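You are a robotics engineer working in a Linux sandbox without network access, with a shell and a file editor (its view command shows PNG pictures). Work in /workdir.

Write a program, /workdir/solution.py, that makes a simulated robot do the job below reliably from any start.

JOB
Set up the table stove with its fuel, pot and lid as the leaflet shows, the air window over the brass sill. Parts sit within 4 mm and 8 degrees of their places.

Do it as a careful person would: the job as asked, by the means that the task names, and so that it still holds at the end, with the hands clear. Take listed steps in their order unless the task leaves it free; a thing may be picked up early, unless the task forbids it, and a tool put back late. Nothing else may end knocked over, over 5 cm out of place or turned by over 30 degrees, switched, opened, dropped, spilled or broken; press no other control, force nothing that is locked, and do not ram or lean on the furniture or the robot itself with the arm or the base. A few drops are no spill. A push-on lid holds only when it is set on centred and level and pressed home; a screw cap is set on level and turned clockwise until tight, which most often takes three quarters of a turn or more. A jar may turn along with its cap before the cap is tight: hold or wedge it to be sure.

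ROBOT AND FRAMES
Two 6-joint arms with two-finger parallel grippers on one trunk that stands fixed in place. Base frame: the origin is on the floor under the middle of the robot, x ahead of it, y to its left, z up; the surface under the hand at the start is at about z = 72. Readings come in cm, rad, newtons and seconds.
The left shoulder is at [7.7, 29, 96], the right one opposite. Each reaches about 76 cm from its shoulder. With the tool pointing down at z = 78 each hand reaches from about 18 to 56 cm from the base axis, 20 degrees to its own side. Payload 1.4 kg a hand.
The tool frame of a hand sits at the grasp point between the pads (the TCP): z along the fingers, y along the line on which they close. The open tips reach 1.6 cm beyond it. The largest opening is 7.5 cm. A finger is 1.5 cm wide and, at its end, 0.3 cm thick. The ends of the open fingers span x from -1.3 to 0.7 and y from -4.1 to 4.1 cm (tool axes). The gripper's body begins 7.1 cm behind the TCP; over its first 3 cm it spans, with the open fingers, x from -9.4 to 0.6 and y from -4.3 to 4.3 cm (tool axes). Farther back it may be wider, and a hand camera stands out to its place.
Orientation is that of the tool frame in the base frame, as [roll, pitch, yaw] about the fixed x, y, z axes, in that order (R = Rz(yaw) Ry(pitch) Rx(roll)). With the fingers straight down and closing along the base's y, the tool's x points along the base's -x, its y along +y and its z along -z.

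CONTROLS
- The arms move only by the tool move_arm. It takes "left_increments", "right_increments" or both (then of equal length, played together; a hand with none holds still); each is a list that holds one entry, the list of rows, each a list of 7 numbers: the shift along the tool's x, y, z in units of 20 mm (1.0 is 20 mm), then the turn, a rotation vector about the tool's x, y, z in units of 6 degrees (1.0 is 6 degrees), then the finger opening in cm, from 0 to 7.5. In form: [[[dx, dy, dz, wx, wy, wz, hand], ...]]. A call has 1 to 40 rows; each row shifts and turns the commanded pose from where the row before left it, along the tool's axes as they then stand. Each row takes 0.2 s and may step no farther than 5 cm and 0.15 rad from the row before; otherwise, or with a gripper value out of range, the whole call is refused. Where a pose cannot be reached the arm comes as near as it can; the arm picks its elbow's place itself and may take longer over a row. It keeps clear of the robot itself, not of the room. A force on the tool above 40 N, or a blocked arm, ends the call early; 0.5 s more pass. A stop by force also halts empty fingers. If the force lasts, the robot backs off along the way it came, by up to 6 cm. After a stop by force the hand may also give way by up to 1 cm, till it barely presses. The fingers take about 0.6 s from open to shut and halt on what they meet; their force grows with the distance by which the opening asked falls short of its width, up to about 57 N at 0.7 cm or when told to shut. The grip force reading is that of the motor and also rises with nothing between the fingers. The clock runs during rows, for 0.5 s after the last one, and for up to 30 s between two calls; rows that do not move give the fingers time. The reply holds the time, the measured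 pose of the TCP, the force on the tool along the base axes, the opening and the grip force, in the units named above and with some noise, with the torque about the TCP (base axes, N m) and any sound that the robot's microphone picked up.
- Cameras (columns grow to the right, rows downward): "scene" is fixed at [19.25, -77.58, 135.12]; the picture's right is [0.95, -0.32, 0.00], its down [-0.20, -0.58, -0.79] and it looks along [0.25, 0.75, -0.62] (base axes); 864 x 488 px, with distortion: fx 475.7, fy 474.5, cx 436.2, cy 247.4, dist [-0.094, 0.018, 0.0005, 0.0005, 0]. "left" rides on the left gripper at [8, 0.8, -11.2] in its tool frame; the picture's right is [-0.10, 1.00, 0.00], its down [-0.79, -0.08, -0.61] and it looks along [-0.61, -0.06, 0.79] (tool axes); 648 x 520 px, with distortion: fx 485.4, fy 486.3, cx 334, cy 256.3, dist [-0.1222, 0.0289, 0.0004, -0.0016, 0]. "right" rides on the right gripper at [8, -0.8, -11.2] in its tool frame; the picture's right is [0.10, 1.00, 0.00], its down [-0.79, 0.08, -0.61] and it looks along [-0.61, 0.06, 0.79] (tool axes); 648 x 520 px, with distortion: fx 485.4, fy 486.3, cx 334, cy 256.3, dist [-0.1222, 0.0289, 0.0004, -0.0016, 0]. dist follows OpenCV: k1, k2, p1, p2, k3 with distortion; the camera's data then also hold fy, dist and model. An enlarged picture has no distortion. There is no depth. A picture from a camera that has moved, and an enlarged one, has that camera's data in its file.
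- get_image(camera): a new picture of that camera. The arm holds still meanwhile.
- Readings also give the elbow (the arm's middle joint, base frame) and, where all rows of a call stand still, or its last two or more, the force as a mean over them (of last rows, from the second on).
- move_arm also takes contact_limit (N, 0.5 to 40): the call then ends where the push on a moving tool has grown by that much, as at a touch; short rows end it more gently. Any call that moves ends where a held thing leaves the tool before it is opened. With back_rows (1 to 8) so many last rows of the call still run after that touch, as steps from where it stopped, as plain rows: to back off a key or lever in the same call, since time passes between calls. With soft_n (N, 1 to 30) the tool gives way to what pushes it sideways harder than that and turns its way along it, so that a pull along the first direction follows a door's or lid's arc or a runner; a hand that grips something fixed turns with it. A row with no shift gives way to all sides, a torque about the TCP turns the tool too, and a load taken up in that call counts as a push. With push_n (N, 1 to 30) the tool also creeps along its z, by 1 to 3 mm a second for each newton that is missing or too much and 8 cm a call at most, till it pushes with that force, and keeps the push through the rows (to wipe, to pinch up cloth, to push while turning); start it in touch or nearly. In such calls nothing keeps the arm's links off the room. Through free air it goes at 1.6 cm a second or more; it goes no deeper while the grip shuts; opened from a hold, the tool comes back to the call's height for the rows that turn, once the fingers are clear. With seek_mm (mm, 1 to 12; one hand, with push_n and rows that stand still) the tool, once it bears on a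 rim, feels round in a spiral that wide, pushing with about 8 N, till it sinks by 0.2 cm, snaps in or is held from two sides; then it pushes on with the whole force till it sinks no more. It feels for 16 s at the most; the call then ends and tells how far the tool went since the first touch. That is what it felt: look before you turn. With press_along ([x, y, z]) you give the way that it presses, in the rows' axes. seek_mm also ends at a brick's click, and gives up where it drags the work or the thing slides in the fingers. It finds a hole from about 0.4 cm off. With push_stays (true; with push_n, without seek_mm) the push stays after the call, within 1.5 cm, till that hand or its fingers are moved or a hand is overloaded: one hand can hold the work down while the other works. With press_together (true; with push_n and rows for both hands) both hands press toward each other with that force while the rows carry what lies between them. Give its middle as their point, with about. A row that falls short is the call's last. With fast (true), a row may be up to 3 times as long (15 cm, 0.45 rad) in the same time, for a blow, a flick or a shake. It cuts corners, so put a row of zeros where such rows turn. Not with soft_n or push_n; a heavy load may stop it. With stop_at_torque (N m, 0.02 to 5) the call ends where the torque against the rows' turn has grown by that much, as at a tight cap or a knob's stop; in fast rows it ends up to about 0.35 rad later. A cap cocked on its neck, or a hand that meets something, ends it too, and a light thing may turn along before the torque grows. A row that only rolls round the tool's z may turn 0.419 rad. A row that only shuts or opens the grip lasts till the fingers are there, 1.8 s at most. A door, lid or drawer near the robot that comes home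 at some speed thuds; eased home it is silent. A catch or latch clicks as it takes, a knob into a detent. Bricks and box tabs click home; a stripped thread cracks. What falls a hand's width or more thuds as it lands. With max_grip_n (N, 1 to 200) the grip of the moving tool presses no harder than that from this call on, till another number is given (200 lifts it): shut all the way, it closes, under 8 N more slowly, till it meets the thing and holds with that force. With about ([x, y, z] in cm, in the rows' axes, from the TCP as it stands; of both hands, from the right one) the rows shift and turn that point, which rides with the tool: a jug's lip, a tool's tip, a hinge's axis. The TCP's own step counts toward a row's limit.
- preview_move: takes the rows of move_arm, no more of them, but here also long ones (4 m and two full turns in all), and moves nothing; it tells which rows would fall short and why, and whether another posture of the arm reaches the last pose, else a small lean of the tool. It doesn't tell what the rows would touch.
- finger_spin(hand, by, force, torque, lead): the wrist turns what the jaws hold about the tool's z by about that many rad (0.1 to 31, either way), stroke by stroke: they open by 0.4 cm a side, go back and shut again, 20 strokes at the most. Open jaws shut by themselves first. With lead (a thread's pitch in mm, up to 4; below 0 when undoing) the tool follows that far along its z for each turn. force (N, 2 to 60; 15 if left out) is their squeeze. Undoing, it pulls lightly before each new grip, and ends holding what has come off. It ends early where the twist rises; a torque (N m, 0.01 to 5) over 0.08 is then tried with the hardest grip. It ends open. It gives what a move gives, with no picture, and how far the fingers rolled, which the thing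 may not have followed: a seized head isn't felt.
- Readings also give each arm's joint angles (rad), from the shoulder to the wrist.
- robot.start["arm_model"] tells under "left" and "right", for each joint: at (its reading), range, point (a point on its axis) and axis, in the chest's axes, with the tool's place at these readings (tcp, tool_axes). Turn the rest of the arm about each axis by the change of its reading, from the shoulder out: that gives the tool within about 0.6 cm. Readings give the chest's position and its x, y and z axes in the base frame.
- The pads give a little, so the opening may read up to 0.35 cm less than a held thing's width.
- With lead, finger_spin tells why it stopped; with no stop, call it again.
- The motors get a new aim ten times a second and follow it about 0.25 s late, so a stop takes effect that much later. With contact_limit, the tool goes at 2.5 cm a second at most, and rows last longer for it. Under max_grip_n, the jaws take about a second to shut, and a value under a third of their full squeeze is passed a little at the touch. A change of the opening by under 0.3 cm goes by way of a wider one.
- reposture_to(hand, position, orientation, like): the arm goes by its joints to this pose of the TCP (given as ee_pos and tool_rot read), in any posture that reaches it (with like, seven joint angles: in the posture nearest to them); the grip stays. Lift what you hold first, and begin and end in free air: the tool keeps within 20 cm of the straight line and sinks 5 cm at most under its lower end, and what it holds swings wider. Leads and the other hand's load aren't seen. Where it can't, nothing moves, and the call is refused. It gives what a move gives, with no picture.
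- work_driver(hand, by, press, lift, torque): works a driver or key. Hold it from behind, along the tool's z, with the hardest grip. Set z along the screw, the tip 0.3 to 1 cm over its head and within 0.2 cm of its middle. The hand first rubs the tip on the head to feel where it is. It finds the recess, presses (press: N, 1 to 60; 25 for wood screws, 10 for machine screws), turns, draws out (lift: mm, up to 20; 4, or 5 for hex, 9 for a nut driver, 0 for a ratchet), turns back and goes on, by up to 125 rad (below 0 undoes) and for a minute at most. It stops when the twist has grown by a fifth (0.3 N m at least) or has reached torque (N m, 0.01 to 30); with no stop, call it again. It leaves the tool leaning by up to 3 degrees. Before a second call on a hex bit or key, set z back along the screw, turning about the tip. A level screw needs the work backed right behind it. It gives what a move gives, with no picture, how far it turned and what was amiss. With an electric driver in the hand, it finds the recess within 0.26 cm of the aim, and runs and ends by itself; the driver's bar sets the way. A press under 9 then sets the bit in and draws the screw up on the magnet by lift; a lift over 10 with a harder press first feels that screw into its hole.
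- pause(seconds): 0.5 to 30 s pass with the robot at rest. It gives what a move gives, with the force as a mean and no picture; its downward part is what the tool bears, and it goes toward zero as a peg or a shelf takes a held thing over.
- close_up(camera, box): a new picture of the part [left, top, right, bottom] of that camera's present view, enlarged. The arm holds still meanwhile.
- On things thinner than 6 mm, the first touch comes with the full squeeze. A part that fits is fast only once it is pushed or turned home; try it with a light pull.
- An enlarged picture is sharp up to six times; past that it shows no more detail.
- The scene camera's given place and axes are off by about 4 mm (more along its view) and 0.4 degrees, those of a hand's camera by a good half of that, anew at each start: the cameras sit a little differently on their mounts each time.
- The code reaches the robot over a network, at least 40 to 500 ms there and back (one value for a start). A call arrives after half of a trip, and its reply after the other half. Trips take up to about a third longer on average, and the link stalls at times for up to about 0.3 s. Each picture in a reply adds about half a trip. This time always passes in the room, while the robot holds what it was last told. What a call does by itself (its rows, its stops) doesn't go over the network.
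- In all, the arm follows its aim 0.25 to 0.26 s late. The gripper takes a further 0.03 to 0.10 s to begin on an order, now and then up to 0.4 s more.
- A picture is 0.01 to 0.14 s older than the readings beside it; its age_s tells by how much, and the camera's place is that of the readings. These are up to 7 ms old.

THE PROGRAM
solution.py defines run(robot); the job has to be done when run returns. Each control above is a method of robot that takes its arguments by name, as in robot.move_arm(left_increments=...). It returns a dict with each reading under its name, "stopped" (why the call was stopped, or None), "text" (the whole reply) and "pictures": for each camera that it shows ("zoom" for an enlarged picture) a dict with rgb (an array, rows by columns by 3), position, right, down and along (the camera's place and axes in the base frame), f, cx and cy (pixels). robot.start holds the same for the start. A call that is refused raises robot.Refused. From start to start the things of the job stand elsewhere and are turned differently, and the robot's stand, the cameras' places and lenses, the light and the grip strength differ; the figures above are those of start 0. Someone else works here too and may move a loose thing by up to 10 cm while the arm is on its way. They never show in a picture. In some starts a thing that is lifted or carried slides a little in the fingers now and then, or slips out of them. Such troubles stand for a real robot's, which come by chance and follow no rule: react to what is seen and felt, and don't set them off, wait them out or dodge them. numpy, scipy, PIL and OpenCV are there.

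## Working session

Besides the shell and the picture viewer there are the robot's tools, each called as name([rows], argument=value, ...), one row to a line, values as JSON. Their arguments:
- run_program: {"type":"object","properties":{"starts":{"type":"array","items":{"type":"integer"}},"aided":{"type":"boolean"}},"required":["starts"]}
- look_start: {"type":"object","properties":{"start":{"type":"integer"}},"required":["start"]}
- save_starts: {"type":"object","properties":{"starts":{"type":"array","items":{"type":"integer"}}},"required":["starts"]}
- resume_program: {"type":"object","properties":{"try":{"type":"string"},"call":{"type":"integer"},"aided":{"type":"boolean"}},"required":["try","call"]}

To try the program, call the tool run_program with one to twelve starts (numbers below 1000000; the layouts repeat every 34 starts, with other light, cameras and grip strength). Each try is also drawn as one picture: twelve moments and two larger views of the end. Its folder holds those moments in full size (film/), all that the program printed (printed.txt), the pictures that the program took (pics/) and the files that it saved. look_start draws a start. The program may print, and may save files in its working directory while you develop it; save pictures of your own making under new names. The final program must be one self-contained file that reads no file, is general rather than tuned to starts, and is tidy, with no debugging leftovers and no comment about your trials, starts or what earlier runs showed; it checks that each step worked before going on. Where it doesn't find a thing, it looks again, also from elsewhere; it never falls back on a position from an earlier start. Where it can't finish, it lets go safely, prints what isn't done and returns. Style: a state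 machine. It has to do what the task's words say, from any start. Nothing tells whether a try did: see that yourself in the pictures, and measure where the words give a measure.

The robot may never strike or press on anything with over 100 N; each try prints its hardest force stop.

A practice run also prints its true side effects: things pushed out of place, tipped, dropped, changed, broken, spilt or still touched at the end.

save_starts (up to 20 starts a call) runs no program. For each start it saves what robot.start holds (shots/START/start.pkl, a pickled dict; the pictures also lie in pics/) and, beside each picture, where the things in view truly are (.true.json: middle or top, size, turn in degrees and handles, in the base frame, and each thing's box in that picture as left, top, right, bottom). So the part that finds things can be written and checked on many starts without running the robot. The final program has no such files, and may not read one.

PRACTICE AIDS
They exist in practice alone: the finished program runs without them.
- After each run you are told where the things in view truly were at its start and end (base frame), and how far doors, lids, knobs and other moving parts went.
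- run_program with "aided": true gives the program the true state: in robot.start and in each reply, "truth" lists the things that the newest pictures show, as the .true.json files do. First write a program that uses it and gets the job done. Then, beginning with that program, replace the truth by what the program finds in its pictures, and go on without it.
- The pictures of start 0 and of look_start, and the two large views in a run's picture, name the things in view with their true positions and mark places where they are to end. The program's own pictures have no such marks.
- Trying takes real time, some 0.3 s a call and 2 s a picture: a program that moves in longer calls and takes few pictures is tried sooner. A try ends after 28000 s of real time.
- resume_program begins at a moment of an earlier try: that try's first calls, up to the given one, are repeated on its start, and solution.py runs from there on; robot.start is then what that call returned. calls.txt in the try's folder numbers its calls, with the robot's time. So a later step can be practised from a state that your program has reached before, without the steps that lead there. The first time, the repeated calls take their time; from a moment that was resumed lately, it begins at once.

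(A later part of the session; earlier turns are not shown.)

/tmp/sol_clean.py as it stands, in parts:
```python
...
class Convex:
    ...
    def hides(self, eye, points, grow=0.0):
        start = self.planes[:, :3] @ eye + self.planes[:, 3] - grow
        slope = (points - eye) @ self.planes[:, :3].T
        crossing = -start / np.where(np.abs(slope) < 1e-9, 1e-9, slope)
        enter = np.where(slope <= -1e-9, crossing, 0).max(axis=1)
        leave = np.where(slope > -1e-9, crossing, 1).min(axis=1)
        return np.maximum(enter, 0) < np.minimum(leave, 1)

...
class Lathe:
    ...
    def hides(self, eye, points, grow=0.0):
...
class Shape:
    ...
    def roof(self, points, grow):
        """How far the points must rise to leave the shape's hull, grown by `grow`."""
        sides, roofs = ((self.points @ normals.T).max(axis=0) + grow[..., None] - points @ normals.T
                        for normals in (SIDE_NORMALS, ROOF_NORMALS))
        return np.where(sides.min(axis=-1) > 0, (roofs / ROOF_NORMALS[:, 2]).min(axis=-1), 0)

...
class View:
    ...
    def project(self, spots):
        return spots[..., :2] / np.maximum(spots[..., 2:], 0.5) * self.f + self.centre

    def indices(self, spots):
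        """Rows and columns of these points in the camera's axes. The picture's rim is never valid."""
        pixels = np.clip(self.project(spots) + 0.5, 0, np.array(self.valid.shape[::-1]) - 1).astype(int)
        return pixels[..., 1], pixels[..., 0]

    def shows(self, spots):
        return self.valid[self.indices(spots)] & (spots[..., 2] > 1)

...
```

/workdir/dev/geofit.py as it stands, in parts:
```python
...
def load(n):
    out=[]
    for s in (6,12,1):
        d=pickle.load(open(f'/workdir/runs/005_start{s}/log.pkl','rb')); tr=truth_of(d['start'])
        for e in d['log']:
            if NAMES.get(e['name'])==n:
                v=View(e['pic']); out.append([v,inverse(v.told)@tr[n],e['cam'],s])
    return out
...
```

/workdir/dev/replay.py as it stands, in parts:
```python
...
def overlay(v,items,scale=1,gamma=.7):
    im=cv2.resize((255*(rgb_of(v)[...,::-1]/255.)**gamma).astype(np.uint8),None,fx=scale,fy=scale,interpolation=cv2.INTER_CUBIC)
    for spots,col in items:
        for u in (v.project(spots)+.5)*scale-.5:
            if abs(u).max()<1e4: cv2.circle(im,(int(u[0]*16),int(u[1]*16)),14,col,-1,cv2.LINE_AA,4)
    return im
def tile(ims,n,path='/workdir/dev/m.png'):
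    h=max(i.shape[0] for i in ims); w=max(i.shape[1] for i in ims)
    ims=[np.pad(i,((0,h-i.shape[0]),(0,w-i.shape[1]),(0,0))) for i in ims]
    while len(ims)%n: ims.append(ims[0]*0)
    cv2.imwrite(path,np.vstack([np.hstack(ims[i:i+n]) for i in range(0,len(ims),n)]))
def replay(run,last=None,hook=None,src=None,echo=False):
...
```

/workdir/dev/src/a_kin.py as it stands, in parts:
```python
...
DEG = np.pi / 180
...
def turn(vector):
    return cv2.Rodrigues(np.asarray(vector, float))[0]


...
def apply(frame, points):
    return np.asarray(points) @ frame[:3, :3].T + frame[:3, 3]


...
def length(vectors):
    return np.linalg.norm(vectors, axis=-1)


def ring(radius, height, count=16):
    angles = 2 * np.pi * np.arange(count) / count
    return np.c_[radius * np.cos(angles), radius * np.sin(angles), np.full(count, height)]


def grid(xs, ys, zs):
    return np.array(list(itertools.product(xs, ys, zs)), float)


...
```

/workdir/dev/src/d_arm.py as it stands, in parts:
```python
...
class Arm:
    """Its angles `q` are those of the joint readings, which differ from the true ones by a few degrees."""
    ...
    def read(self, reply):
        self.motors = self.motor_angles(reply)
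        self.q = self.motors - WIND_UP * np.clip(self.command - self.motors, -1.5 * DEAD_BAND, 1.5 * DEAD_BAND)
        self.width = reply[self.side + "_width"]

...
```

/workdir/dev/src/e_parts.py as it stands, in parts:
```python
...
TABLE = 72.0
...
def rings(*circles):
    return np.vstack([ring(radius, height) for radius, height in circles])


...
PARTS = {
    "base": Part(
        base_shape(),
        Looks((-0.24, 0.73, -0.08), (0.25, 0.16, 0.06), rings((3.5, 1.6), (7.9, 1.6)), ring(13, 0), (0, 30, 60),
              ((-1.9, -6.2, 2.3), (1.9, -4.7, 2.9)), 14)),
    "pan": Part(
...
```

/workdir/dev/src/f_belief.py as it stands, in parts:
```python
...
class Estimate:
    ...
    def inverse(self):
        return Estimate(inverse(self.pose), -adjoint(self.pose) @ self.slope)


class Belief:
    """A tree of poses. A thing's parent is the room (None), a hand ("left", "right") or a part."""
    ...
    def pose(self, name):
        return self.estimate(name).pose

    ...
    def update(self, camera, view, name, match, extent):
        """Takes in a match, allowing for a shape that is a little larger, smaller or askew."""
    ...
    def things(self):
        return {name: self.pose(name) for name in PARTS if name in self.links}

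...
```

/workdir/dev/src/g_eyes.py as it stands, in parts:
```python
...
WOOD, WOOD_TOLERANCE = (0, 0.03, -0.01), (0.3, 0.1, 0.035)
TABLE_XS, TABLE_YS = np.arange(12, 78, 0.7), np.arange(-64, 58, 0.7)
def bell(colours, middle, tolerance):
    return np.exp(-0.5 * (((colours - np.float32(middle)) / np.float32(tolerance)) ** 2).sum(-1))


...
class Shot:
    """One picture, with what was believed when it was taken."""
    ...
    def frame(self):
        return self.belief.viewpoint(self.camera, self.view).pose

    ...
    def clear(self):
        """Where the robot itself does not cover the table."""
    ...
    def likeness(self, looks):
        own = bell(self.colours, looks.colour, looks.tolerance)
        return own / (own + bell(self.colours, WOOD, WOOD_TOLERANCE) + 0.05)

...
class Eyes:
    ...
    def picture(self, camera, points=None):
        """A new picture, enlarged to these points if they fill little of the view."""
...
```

View /workdir/runs/019_start6/film.png

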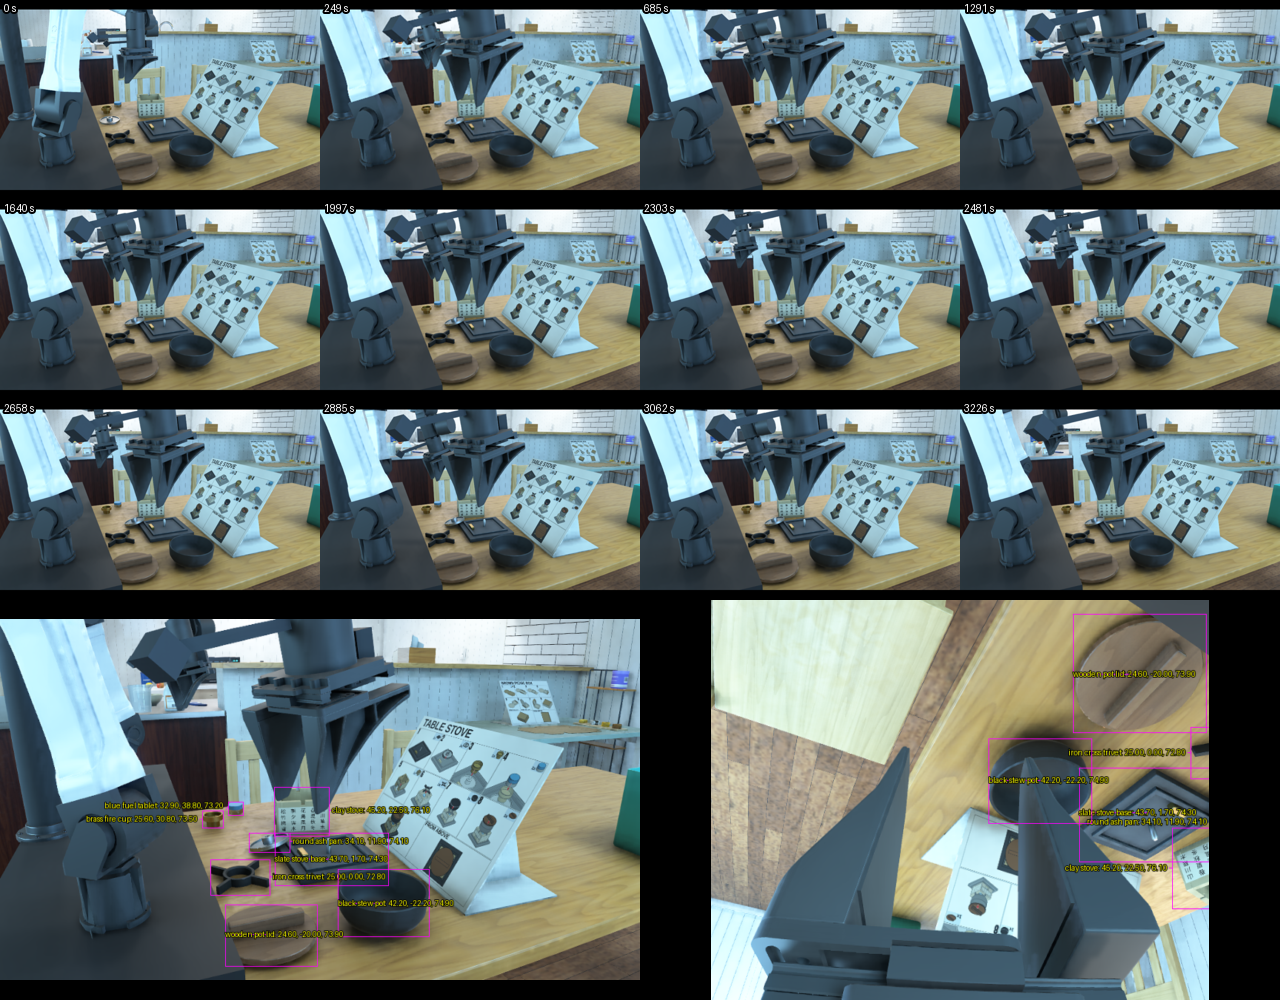

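```bash
cd /workdir; cat dev/replay.py dev/t_dump.py dev/t_dbg.py; for s in 0 3 5 6; do echo == $s; grep -A14 "!! LANDED" runs/019_start$s/log.txt | cut -c1-200; done
```

```text
"""replay.py RUN [calls to draw...]: runs the run's own solution.py on its recorded replies"""
import sys,os,pickle,numpy as np,cv2
def unpack(r):
    if isinstance(r,str): return r
    out=dict(r); out['pictures']={k:{**p,'rgb':cv2.imdecode(p['rgb'],-1)} for k,p in r['pictures'].items()}; return out
class Stop(BaseException): pass
class Replay:
    class Refused(Exception): pass
    def __init__(s,run,last=None): s.log=pickle.load(open(f'/workdir/runs/{run}/record.pkl','rb')); s.start=unpack(s.log[0][2]); s.i=0; s.last_=last
    def __getattr__(s,name):
        def call(**kw):
            s.i+=1
            if s.i>=len(s.log) or s.last_ and s.i>s.last_: raise Stop('end')
            n,k,r=s.log[s.i]
            if n!=name or k.get('camera')!=kw.get('camera'): raise Stop('diverged at %d: %s vs %s'%(s.i,n,name))
            if isinstance(r,str): raise s.Refused(r)
            return unpack(r)
        return call
def rgb_of(v): return np.clip(np.exp(v.tone)-25,0,255).astype(np.uint8)
def overlay(v,items,scale=1,gamma=.7):
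    im=cv2.resize((255*(rgb_of(v)[...,::-1]/255.)**gamma).astype(np.uint8),None,fx=scale,fy=scale,interpolation=cv2.INTER_CUBIC)
    for spots,col in items:
        for u in (v.project(spots)+.5)*scale-.5:
            if abs(u).max()<1e4: cv2.circle(im,(int(u[0]*16),int(u[1]*16)),14,col,-1,cv2.LINE_AA,4)
    return im
def tile(ims,n,path='/workdir/dev/m.png'):
    h=max(i.shape[0] for i in ims); w=max(i.shape[1] for i in ims)
    ims=[np.pad(i,((0,h-i.shape[0]),(0,w-i.shape[1]),(0,0))) for i in ims]
    while len(ims)%n: ims.append(ims[0]*0)
    cv2.imwrite(path,np.vstack([np.hstack(ims[i:i+n]) for i in range(0,len(ims),n)]))
def replay(run,last=None,hook=None,src=None,echo=False):
    G={'__name__':'sol'}; import types; m=types.ModuleType('sol'); sys.modules['sol']=m; G=m.__dict__
    exec(compile(open(src or f'/workdir/runs/{run}/solution.py').read(),'sol','exec'),G)
    G['ECHO']=echo
    if hook: G['HOOK']=lambda *a: hook(G,*a)
    rec=G['Recorder'](Replay(run,last)); G['_pack']=lambda r:r; job=G['Job'](rec); G['instrument'](job,rec)
    try: job.run()
    except Stop as e: print('stop:',e)
    return G,job,rec
def draw(G,job,camera,picture,scale=1):
    shot=G['Shot'](job.belief,camera,picture); items=[]
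    for n in job.belief.things():
        rel=shot.seen(n).pose; pts=shot.fit(n).visible(rel)[0]
        items.append((G['apply'](rel,pts),(0,0,255) if n in job.eyes.missing else (0,255,0) if n!=job.name else (255,0,255)))
    return overlay(shot.view,items,scale)
if __name__=='__main__':
    want=[int(a) for a in sys.argv[2:]]; ims=[]; sc=float(os.environ.get('SCALE',1))
    def hook(G,job,rec,camera,picture):
        if len(rec.log)-1 in want:
            im=draw(G,job,camera,picture,sc); cv2.putText(im,'%d %s'%(len(rec.log)-1,camera),(8,22),0,.7,(255,255,0),2); ims.append(im)
    replay(sys.argv[1],max(want),hook,os.environ.get('SRC'),bool(os.environ.get('ECHO')))
    tile(ims,min(len(ims),int(os.environ.get('COLS',2))))
"""t_dump.py RUN CALL: replays and stores the belief's numbers"""
import sys,pickle; sys.path.insert(0,'/workdir/dev')
from replay import *
run,call=sys.argv[1],int(sys.argv[2])
G,job,rec=replay(run,call)
B=job.belief
pickle.dump(dict(start=rec.start,links=B.links,parents=B.parents,errors=B.errors,anchors=B.anchors,cov=B.cov,table=job.planner.table,
  arms={s:{k:v for k,v in a.__dict__.items() if k not in('robot','kin')} for s,a in job.arms.items()}),open(f'/workdir/dev/dump_{run}_{call}.pkl','wb'))
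exec(open('/workdir/dev/t_plan.py').read().split("for s in map")[0])
def setup(s):
    st,th=shot(s); tr=truth_of(th.values()); R=Fake(st); arms={k:Arm(R,k) for k in('left','right')}
    B=Belief(arms,st['pictures'])
    for k,sg in(('left',1),('right',-1)): arms[k].q=arms[k].kin.solve(tool_pose([30,42*sg,102],-.4*sg,.1))
    if 'leaflet' in tr: tr['leaflet']=tr['leaflet']@upright(0,-9.65,0,np.pi/2)
    else: tr['leaflet']=upright(tr['base'][0,3]+13,tr['base'][1,3],72,0)
    for n,T in tr.items(): B.attach(n,None,T,ANYWHERE)
    return B,Planner(B)
def undump(run,call):
    d=pickle.load(open(f'/workdir/dev/dump_{run}_{call}.pkl','rb')); R=Fake(d['start']); arms={k:Arm(R,k) for k in('left','right')}
    B=Belief(arms,d['start']['pictures'])
    for k in('links','parents','errors','anchors','cov'): setattr(B,k,d[k])
    for s,a in arms.items(): a.__dict__.update(d['arms'][s])
    P=Planner(B); P.table=d['table']; return B,P
== 0
  !! LANDED [('tablet', [53.1, 7.9, 73.9], 90)]
  !! Interrupted injected drop 
RECOVER ['tablet'] call 100 t=265 real=375
  holding False seated True goal [54.51 -3.33 77.36]
FIND ['tablet'] call 103 t=275 real=383
   look 105 left f485 ba0.64/0.8 st0.67/0.7 po0.62/0.7 tr0.72/0.4 pa0.53/0.5 cu0.56/1.0 le0.66/0.3 missing ['tablet'] 
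   look 108 right f485 ba0.67/0.3 st0.60/0.8 cu0.53/0.9 le0.74/0.2 missing ['tablet'] 
   look 109 scene f476 ba0.54/0.8 st0.47/0.4 po0.60/1.0 li0.49/1.0 tr0.54/1.0 pa0.53/0.5 cu0.52/1.0 le0.63/1.0 missing ['tablet'] 
   look 112 left f485 ba0.64/0.8 st0.66/0.3 po0.61/0.5 li0.59/0.9 tr0.69/0.9 pa0.58/0.5 cu0.54/1.0 missing ['tablet'] 
   look 115 right f485 ba0.67/0.4 st0.62/0.8 pa0.56/0.4 cu0.51/1.0 le0.74/0.2 missing ['tablet'] 
   look 118 left f485 st0.66/0.9 missing ['tablet'] 
   look 121 right f485 po0.68/0.9 missing ['tablet'] 
   look 124 left f485 ba0.64/0.5 st0.61/0.6 po0.65/0.4 pa0.54/0.2 missing ['tablet'] 
   look 125 scene f476 ba0.53/0.6 st0.35/0.9 po0.60/1.0 li0.49/1.0 tr0.54/0.4 pa0.53/0.5 cu0.53/1.0 le0.64/1.0 missing ['tablet'] 
   look 128 right f485 ba0.57/0.6 po0.66/0.4 li0.51/1.0 tr0.66/0.5 pa0.53/0.6 cu0.46/1.0 missing ['tablet'] 
== 3
  !! LANDED [('cup', [43.6, -3.5, 75.8], 9)]
  !! Interrupted injected drop 
RECOVER ['cup'] call 67 t=152 real=223
  holding False seated True goal [42.97 -4.95 75.3 ]
FIND ['cup'] call 70 t=160 real=230
   look 72 left f485 ba0.62/0.7 po0.56/0.9 li0.66/0.4 pa0.51/0.6 le0.65/0.3 missing ['cup'] 
   look 75 right f485 ba0.62/0.5 st0.71/0.5 pa0.61/0.6 ta0.69/1.0 missing ['cup'] 
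   look 76 scene f615 ba0.54/0.8 st0.58/1.0 li0.55/0.6 tr0.56/1.0 pa0.45/0.7 cu0.46/1.0 ta0.61/1.0 le0.66/0.7  
PLAN ['cup'] call 76 t=175 real=251
  plan right cost 0.51 final True tilt 20 goal [43.03 -5.   75.34] lean 0
REACH ['cup'] call 76 t=175 real=251
   look 79 right f485 ba0.64/0.4 st0.70/0.3 pa0.64/0.5 le0.74/0.2 missing ['cup'] 
FIND ['cup'] call 79 t=181 real=257
   look 82 left f485 ba0.63/0.7 po0.59/0.8 li0.65/0.4 tr0.71/0.3 pa0.53/0.6 le0.64/0.3 missing ['cup'] 
   look 85 right f485 ba0.64/0.5 st0.70/0.6 pa0.63/0.6 ta0.68/1.0 missing ['cup'] 
== 5
  !! LANDED [('pot', [52.2, -8.6, 77.5], 53)]
  !! Interrupted injected drop 
RECOVER ['pot'] call 201 t=410 real=633
  holding False seated True goal [47.13  3.8  82.  ]
FIND ['pot'] call 204 t=417 real=639
   look 207 left f485 tr0.63/0.2 ta0.73/0.3 le0.76/0.3 missing ['pot'] 
   look 210 right f485 st0.64/0.3 le0.54/0.3 missing ['pot'] 
   look 211 scene f599 ba0.46/0.4 st0.57/0.4 li0.56/0.7 tr0.47/0.5 le0.61/0.7 missing ['pot'] 
   look 214 left f485 li0.58/1.0 missing ['pot'] 
   look 217 right f485 st0.74/0.3 tr0.60/0.4 cu0.50/0.3 le0.54/0.5 missing ['pot'] 
   look 220 left f485 le0.80/0.3 missing ['pot'] 
   look 223 right f485  missing ['pot'] 
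   look 226 left f485 ba0.57/0.3 missing ['pot'] 
   look 227 scene f599 ba0.47/0.4 st0.56/0.4 li0.54/1.0 tr0.48/0.5 le0.64/0.8 missing ['pot'] 
   look 230 right f485 li0.56/1.0 missing ['pot'] 
== 6
  !! LANDED [('pan', [34.1, 11.9, 74.1], 17)]
  !! Interrupted injected drop 
RECOVER ['pan'] call 25 t=60 real=91
  holding False seated True goal [44.47  1.66 73.58]
FIND ['pan'] call 28 t=68 real=99
   look 31 left f485 ba0.62/0.8 st0.63/0.6 po0.54/0.4 li0.62/0.4 tr0.68/0.9 missing ['pan'] 
   look 33 left f485 ba0.60/0.8 st0.65/0.8 le0.73/0.2 missing ['pan'] 
   look 34 scene f615 ba0.54/0.9 st0.51/0.3 po0.60/1.0 li0.56/0.7 tr0.56/1.0 cu0.43/1.0 ta0.67/1.0 le0.53/1.0 missing ['pan'] 
   look 36 left f485 ba0.57/0.8 st0.70/0.2 po0.57/1.0 li0.56/0.3 tr0.64/1.0 missing ['pan'] 
   look 38 left f485 ba0.63/0.8 st0.64/0.6 po0.58/0.4 li0.61/0.4 tr0.68/0.9 missing ['pan'] 
   look 40 left f485 st0.66/0.4 missing ['pan'] 
   look 43 right f485 le0.65/0.2 missing ['pan'] 
   look 46 left f485 ba0.61/0.5 st0.67/1.0 tr0.68/0.3 cu0.46/0.8 ta0.51/1.0 missing ['pan'] 
   look 47 scene f615 ba0.55/0.9 st0.51/0.3 po0.60/1.0 li0.58/0.7 tr0.55/1.0 cu0.43/1.0 ta0.67/1.0 le0.60/1.0 missing ['pan'] 
   look 50 right f485 ba0.62/0.3 po0.58/0.7 li0.54/1.0 tr0.63/1.0 ta0.65/1.0 missing ['pan'] 
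```

```bash
cd /workdir; export OMP_NUM_THREADS=1 OPENBLAS_NUM_THREADS=1; mkdir -p dev/fallen; cp -r dev/src dev/old/src_019
cat > dev/t_collect.py <<'E'
"""t_collect.py RUN FIRST LAST NAME: stores the looks between these calls, with the belief at each"""
import sys,pickle,copy; sys.path.insert(0,'/workdir/dev')
from replay import *
run,first,last,name=sys.argv[1],int(sys.argv[2]),int(sys.argv[3]),sys.argv[4]; looks=[]
def hook(G,job,rec,camera,picture):
    B=job.belief; call=len(rec.log)-1
    if call>first:
        looks.append(copy.deepcopy(dict(call=call,camera=camera,picture={**picture,'rgb':cv2.imencode('.png',picture['rgb'])[1]},links=B.links,parents=B.parents,errors=B.errors,anchors=B.anchors,cov=B.cov,
          arms={s:{k:v for k,v in a.__dict__.items() if k not in('robot','kin')} for s,a in job.arms.items()},truth=rec.truth,missing=job.eyes.missing)))
G,job,rec=replay(run,last,hook)
pickle.dump(dict(start=rec.start,table=job.planner.table,name=name,looks=looks),open(f'/workdir/dev/fallen/{run}_{name}_{first}.pkl','wb'))
E
(timeout 550 python dev/t_collect.py 019_start5 204 240 pot; timeout 100 python dev/t_collect.py 019_start6 28 60 pan) & (timeout 300 python dev/t_collect.py 019_start0 103 135 tablet; timeout 250 python dev/t_collect.py 019_start3 70 100 cup); wait; ls -la dev/fallen; head -12 dev/t_plan.py; python - <<'E'
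import pickle
d=pickle.load(open('/workdir/dev/fallen/019_start5_pot_204.pkl','rb')); print(d['looks'][0]['truth']['pot'])
E
```

```text
Trouble in CARRY: injected drop
stop: end
Trouble in CARRY: injected drop
stop: end
Trouble in CARRY: injected drop
stop: end
Trouble in CARRY: injected drop
stop: end
total 41664
drwxr-xr-x 2 agent agent     4096 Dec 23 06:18 .
drwxr-xr-x 5 agent agent     4096 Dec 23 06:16 ..
-rw-r--r-- 1 agent agent 10114072 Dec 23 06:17 019_start0_tablet_103.pkl
-rw-r--r-- 1 agent agent 10481228 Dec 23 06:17 019_start3_cup_70.pkl
-rw-r--r-- 1 agent agent 11198708 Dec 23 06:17 019_start5_pot_204.pkl
-rw-r--r-- 1 agent agent 10851291 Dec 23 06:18 019_start6_pan_28.pkl
exec(open('/workdir/dev/lib.py').read())
class Fake:
    def __init__(s,st): s.start=st
def desc(B,p,start):
    k=B.arms[p.side].kin; t=start@p.grip; g=p.goal@p.grip
    tilt=np.arctan2(t[2,0]*-1,-t[2,2])/DEG
    return '%s t%.0f c%.1f'%(p.side[0],tilt,p.cost)
for s in map(int,sys.argv[1:]):
    st,th=shot(s); tr=truth_of(th.values()); R=Fake(st); arms={k:Arm(R,k) for k in('left','right')}
    B=Belief(arms,st['pictures']); t0=time.time()
    for k,sg in(('left',1),('right',-1)): arms[k].q=arms[k].kin.solve(tool_pose([30,42*sg,102],-.4*sg,.1))
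    if 'leaflet' in tr: tr['leaflet']=tr['leaflet']@upright(0,-9.65,0,np.pi/2)
{'name': 'black stew pot', 'centre': [52.2, -8.6, 77.5], 'size': [13.6, 13.6, 5.7], 'yaw': -114.0, 'tilt': 53, 'foot_top_z': [69.4, 85.6]}
```

```bash
cd /workdir; export OMP_NUM_THREADS=1 OPENBLAS_NUM_THREADS=1; cat dev/lib.py | head -30
cat > dev/flib.py <<'E'
exec(open('/workdir/dev/lib.py').read())
sys.path.insert(0,'/workdir/dev')
from replay import overlay,tile,rgb_of
import copy
class Fake:
    def __init__(s,st): s.start=st
def load_case(path):
    d=pickle.load(open(path,'rb'))
    for L in d['looks']:
        R=Fake(d['start']); arms={k:Arm(R,k) for k in('left','right')}; B=Belief(arms,d['start']['pictures'])
        for k in('links','parents','errors','anchors','cov'): setattr(B,k,L[k])
        for s,a in arms.items(): a.__dict__.update(L['arms'][s])
        L['B']=B; L['picture']['rgb']=cv2.imdecode(L['picture']['rgb'],-1)
    return d
def true_middle(L,name):
    return np.array(L['truth'][name]['centre'])-L['truth']['base']['centre']+apply(L['B'].pose('base'),Z*2.35)
def crop(im,at,half,scale):
    x,y=(at*scale).astype(int); h=int(half*scale); im=np.pad(im,((h,h),(h,h),(0,0))); x,y=np.clip([x,y],0,[im.shape[1]-2*h-1,im.shape[0]-2*h-1])
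    return cv2.resize(im[y:y+2*h,x:x+2*h],(320,320),interpolation=cv2.INTER_AREA)
E
cat > dev/t_f0.py <<'E'
exec(open('/workdir/dev/flib.py').read())
import glob
ims=[]
for f in sorted(glob.glob('/workdir/dev/fallen/*.pkl')):
    d=load_case(f); n=d['name']; row=[]
    for L in d['looks']:
        s=Shot(L['B'],L['camera'],L['picture']); p=apply(inverse(s.frame()),true_middle(L,n))
        if s.view.shows(p[None])[0] and len(row)<5:
            im=crop(overlay(s.view,[],2),s.view.project(p),s.view.f/p[2]*(PARTS[n].shape.extent*1.5+2),2); cv2.putText(im,'%d %s'%(L['call'],L['camera']),(8,22),0,.7,(255,255,0),2); row.append(im)
    ims+=row+[row[0]*0]*(5-len(row))
tile(ims,5)
E
python dev/t_f0.py
```

```text
import sys,pickle,json,glob,time,os
def _load(*names):
    for f in sorted(glob.glob('/workdir/dev/src/*.py')):
        if not names or os.path.basename(f)[0] in names: exec(compile(open(f).read(),f,'exec'),globals())
_load(*os.environ.get('ONLY',''))
np.set_printoptions(precision=2, suppress=True, linewidth=170)
NAMES={'slate stove base':'base','round ash pan':'pan','brass fire cup':'cup','blue fuel tablet':'tablet','clay stove':'stove','iron cross trivet':'trivet','black stew pot':'pot','wooden pot lid':'lid','leaflet':'leaflet'}
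def truth_of(things): return {NAMES[t['name']]:upright(t['centre'][0],t['centre'][1],t['foot_top_z'][0],t['yaw']*DEG) for t in things if t['name'] in NAMES}
def shot(s):
    st=pickle.load(open(f'/workdir/shots/{s}/start.pkl','rb')); th={}
    for c in('left','right','scene'):
        for t in json.load(open(f'/workdir/shots/{s}/pics/000_{c}.true.json'))['things']: th[t['name']]=t
    return st,th
def rgb_of(v): return np.clip(np.exp(v.tone)-25,0,255).astype(np.uint8)
def overlay(v,items,scale=1,gamma=.7):
    im=cv2.resize((255*(rgb_of(v)[...,::-1]/255.)**gamma).astype(np.uint8),None,fx=scale,fy=scale,interpolation=cv2.INTER_CUBIC)
    for spots,col in items:
        for u in (v.project(spots)+.5)*scale-.5:
            if abs(u).max()<1e4: cv2.circle(im,(int(u[0]*16),int(u[1]*16)),14,col,-1,cv2.LINE_AA,4)
    return im
def tile(ims,n,path='/workdir/dev/m.png'):
    h=max(i.shape[0] for i in ims); w=max(i.shape[1] for i in ims)
    ims=[np.pad(i,((0,h-i.shape[0]),(0,w-i.shape[1]),(0,0))) for i in ims]
    while len(ims)%n: ims.append(ims[0]*0)
    cv2.imwrite(path,np.vstack([np.hstack(ims[i:i+n]) for i in range(0,len(ims),n)]))
```

View /workdir/dev/m.png

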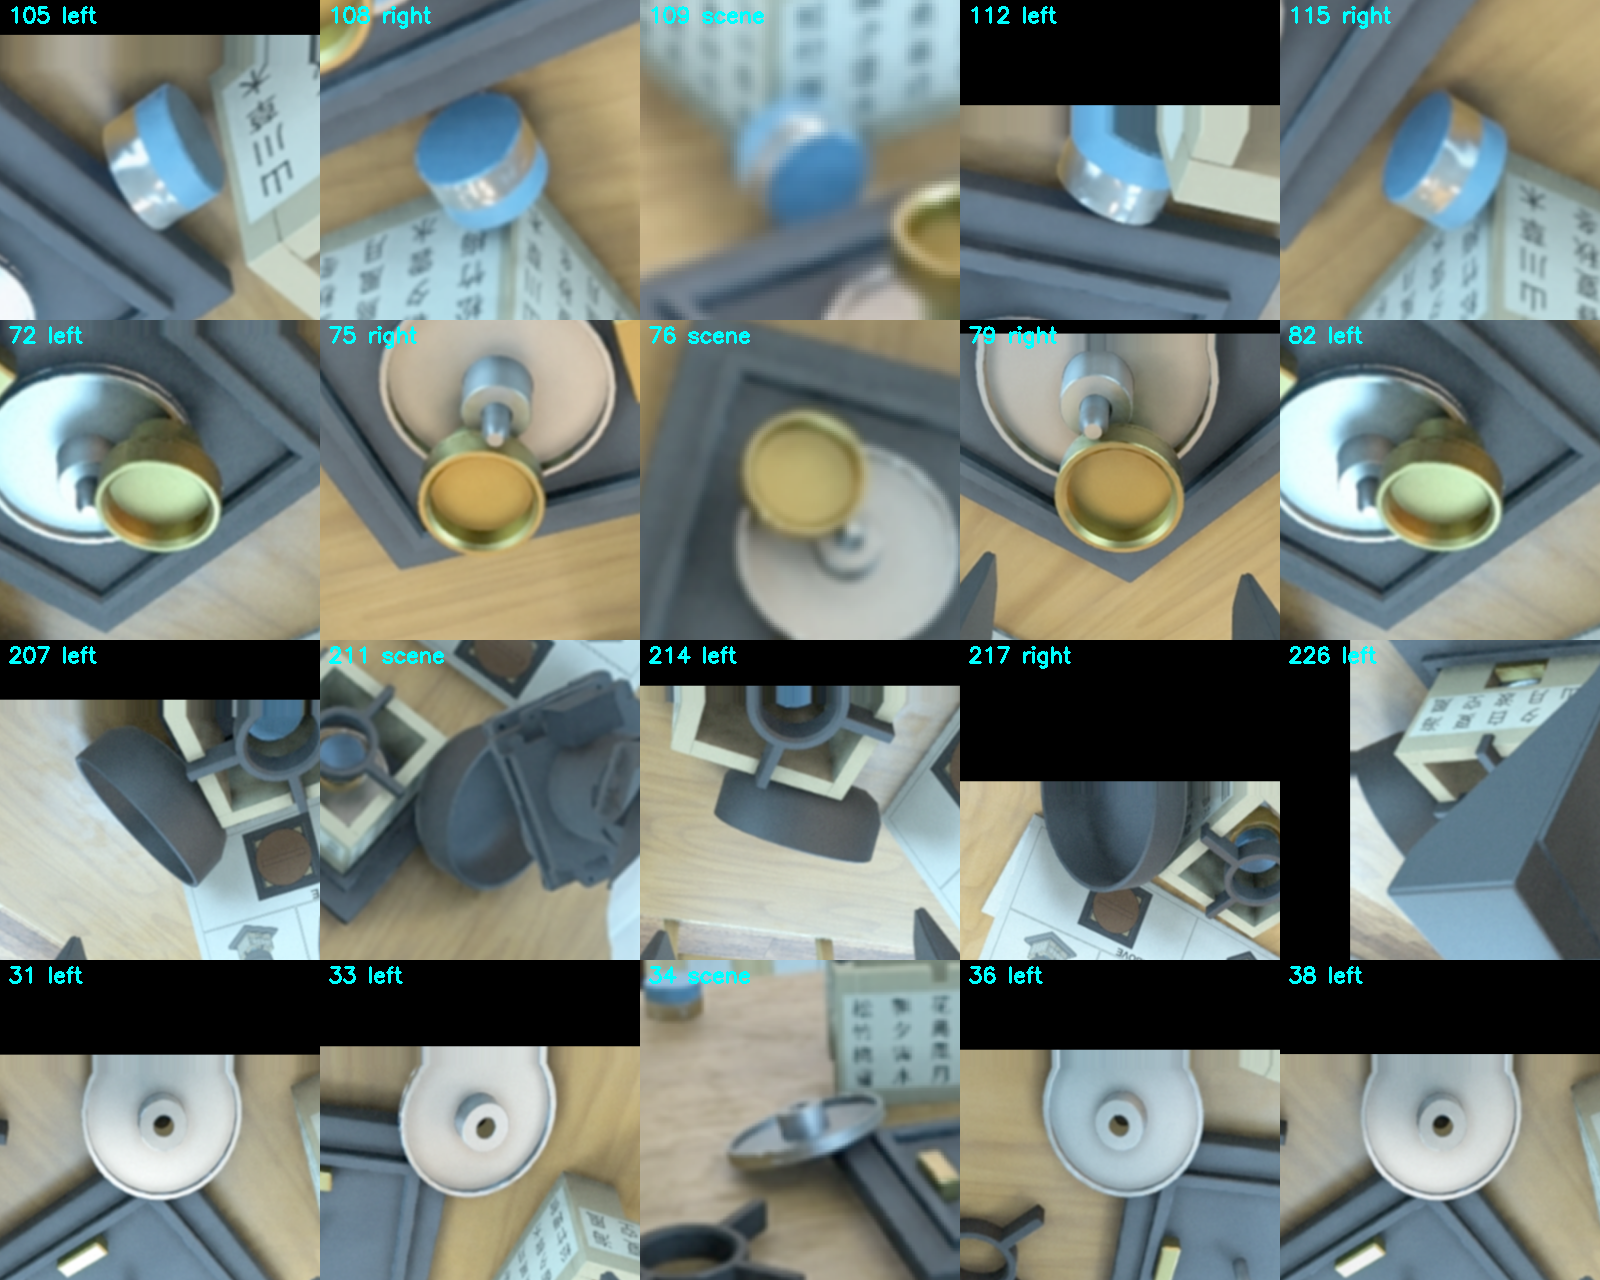

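```bash
cd /workdir; export OMP_NUM_THREADS=1 OPENBLAS_NUM_THREADS=1
cat > dev/t_f1.py <<'E'
exec(open('/workdir/dev/flib.py').read())
TUMBLES=[turn(axis*lean*DEG) for lean,count in((0,1),(25,6),(55,10),(90,12),(125,9),(160,4)) for axis in ring(1,0,count)]
def pixel_mask(self,hidden_of):
    rows, columns = self.view.valid.shape
    pixels = grid(np.arange(3, columns, 6), np.arange(3, rows, 6), [0])[:, :2]
    frame, rays = self.frame(), np.c_[(pixels - self.view.centre) / self.view.f, np.ones(len(pixels))]
    hidden = hidden_of(frame[:3, 3], apply(frame, 200 * rays))
    hidden = cv2.dilate(hidden.reshape(-1, len(range(3, rows, 6))).T.astype(np.uint8), np.ones((3, 3)))
    return cv2.resize(hidden, (columns, rows), interpolation=cv2.INTER_NEAREST) > 0
def likeness2(self,name,known):
    looks=PARTS[name].looks; own=bell(self.colours,looks.colour,looks.tolerance); rest=bell(self.colours, WOOD, WOOD_TOLERANCE)+.05
    for o in known:
        T=inverse(self.belief.pose(o)); m=pixel_mask(self,lambda eye,pts:PARTS[o].shape.hides(apply(T,eye),apply(T,pts)))
        rest=rest+m*(3*bell(self.colours,PARTS[o].looks.colour,PARTS[o].looks.tolerance)+(.15 if o!='leaflet' else .5))
    return own/(own+rest)
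def cands(self,name,known,likeness):
    shape=PARTS[name].shape; places=grid(TABLE_XS,TABLE_YS,[TABLE]); into=inverse(self.frame())
    places[:,2]+=np.max([PARTS[o].shape.roof(apply(inverse(self.belief.pose(o)),places),np.zeros(len(places))) for o in known-{'leaflet'}],axis=0)+.6*shape.radius
    means=[]
    for points in(rings((.25,0),(.5,0),(.7,0)),ring(1.4,0)):
        at=self.view.indices(apply(into,places)[:,None]+points*shape.radius)
        means.append((likeness[at]*self.clear[at]).sum(1)/np.maximum(self.clear[at].sum(1),.6*len(points)))
    response=means[0]-.7*means[1]
    table=cv2.GaussianBlur(response.reshape(len(TABLE_XS),-1),(0,0),.8)
    peaks=np.flatnonzero((table>=cv2.dilate(table,np.ones((9,9))))&(table>.12))
    peaks=peaks[np.argsort(-table.ravel()[peaks])[:3]]
    return places[peaks],table.ravel()[peaks]
if __name__=='__main__':
  ims=[]
  for f in sorted(glob.glob('/workdir/dev/fallen/*.pkl')):
    d=load_case(f); n=d['name']; row=[]
    for L in d['looks'][:8]:
        s=Shot(L['B'],L['camera'],L['picture']); tm=true_middle(L,n); p=apply(inverse(s.frame()),tm); known=set(L['B'].things())-{n}
        t0=time.time(); lk=likeness2(s,n,known); pl,rs=cands(s,n,known,lk); c=apply(inverse(s.frame()),pl)
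        print(n,L['call'],L['camera'],'in view',s.view.shows(p[None])[0],'%.1fs'%(time.time()-t0),['%.2f lat %.1f d %.1f'%(r,length((q/q[2]*p[2]-p)),q[2]-p[2]) for q,r in zip(c,rs)])
        if len(row)<4:
            im=overlay(s.view,[]); im=(im*(.35+.65*(lk*s.clear)[...,None])).astype(np.uint8); im[...,2]=np.maximum(im[...,2],255*lk*s.clear)
            for q in c: cv2.circle(im,tuple(s.view.project(q).astype(int)),8,(0,255,0),2)
            cv2.circle(im,tuple(s.view.project(p).astype(int)),4,(255,255,0),-1); row.append(cv2.resize(im,(420,340),interpolation=cv2.INTER_AREA))
    ims+=row
  tile(ims,4)
E
timeout 500 python dev/t_f1.py
```

```text
tablet 105 left in view True 0.3s ['0.54 lat 0.5 d 0.7', '0.19 lat 30.5 d 36.7', '0.18 lat 27.3 d 45.7']
tablet 108 right in view True 0.2s ['0.57 lat 14.1 d 34.9', '0.56 lat 14.4 d 32.9', '0.49 lat 16.8 d 49.9']
tablet 109 scene in view True 0.3s ['0.44 lat 20.9 d 28.0', '0.42 lat 24.0 d 37.0', '0.36 lat 44.0 d -18.6']
tablet 112 left in view True 0.2s ['0.52 lat 0.4 d 0.8', '0.29 lat 23.4 d 52.5', '0.21 lat 29.1 d 40.4']
tablet 115 right in view True 0.2s ['0.52 lat 21.1 d 22.9', '0.51 lat 19.0 d 28.1', '0.49 lat 24.2 d 19.8']
tablet 118 left in view True 0.2s ['0.54 lat 1.1 d 1.6']
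tablet 121 right in view False 0.2s []
tablet 124 left in view True 0.2s []
cup 72 left in view True 0.2s ['0.50 lat 10.0 d 8.4', '0.37 lat 22.0 d -0.8', '0.29 lat 17.0 d 1.3']
cup 75 right in view True 0.3s ['0.57 lat 0.8 d -2.2', '0.25 lat 8.4 d -6.8', '0.21 lat 17.0 d 59.1']
cup 76 scene in view True 0.3s ['0.55 lat 0.5 d -2.3', '0.36 lat 29.5 d 13.6', '0.35 lat 32.9 d 7.2']
cup 79 right in view True 0.2s ['0.53 lat 0.5 d -2.6', '0.21 lat 7.0 d 4.1', '0.18 lat 6.0 d 13.1']
cup 82 left in view True 0.2s ['0.49 lat 10.0 d 8.4', '0.35 lat 22.1 d -0.9', '0.30 lat 16.3 d 1.7']
cup 85 right in view True 0.2s ['0.58 lat 0.8 d -2.2', '0.27 lat 8.4 d -6.8', '0.23 lat 16.7 d 49.4']
cup 86 scene in view True 0.3s ['0.55 lat 0.5 d -2.3', '0.34 lat 33.6 d 7.2', '0.34 lat 29.5 d 13.5']
cup 89 right in view True 0.2s ['0.53 lat 0.5 d -2.6', '0.20 lat 7.5 d 3.6', '0.18 lat 6.4 d 13.9']
pot 207 left in view True 0.3s ['0.69 lat 1.8 d 0.0', '0.20 lat 30.3 d 1.4']
pot 210 right in view False 0.2s ['0.54 lat 4.1 d 4.9', '0.12 lat 13.8 d 16.8']
pot 211 scene in view True 0.3s ['0.78 lat 23.9 d 5.9', '0.41 lat 4.1 d 0.5', '0.20 lat 35.0 d -7.0']
pot 214 left in view True 0.2s ['0.54 lat 2.1 d 4.6', '0.40 lat 2.3 d -9.0', '0.13 lat 16.1 d -2.7']
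pot 217 right in view True 0.2s ['0.64 lat 1.2 d 2.5', '0.16 lat 26.8 d 41.4', '0.16 lat 27.3 d 45.3']
pot 220 left in view False 0.2s ['0.18 lat 27.8 d 21.0', '0.17 lat 27.1 d 17.6', '0.17 lat 16.1 d 8.0']
pot 223 right in view False 0.2s ['0.27 lat 6.4 d 7.8']
pot 226 left in view True 0.2s ['0.57 lat 4.2 d 2.5', '0.27 lat 2.8 d -13.4', '0.25 lat 13.9 d -10.9']
pan 31 left in view True 0.2s ['0.71 lat 1.4 d -1.6', '0.69 lat 23.5 d 16.8', '0.60 lat 15.3 d 18.8']
pan 33 left in view True 0.2s ['0.85 lat 0.9 d -1.3', '0.70 lat 21.4 d 6.3', '0.68 lat 23.0 d -1.5']
pan 34 scene in view True 0.3s ['0.74 lat 53.8 d -21.8', '0.60 lat 12.7 d 38.7', '0.59 lat 3.0 d 2.0']
pan 36 left in view True 0.2s ['0.81 lat 15.7 d 20.1', '0.78 lat 1.6 d -1.8', '0.65 lat 22.0 d 46.4']
pan 38 left in view True 0.2s ['0.73 lat 1.4 d -1.6', '0.69 lat 24.7 d 18.3', '0.59 lat 15.4 d 18.8']
pan 40 left in view False 0.2s ['0.49 lat 17.7 d 12.6', '0.45 lat 28.5 d 33.5', '0.43 lat 25.4 d 20.9']
pan 43 right in view False 0.2s ['0.54 lat 42.4 d 24.4', '0.49 lat 41.1 d 35.7', '0.48 lat 44.2 d 41.0']
pan 46 left in view True 0.2s ['0.81 lat 16.8 d 10.3', '0.55 lat 6.5 d -3.8', '0.53 lat 2.8 d -0.0']
```

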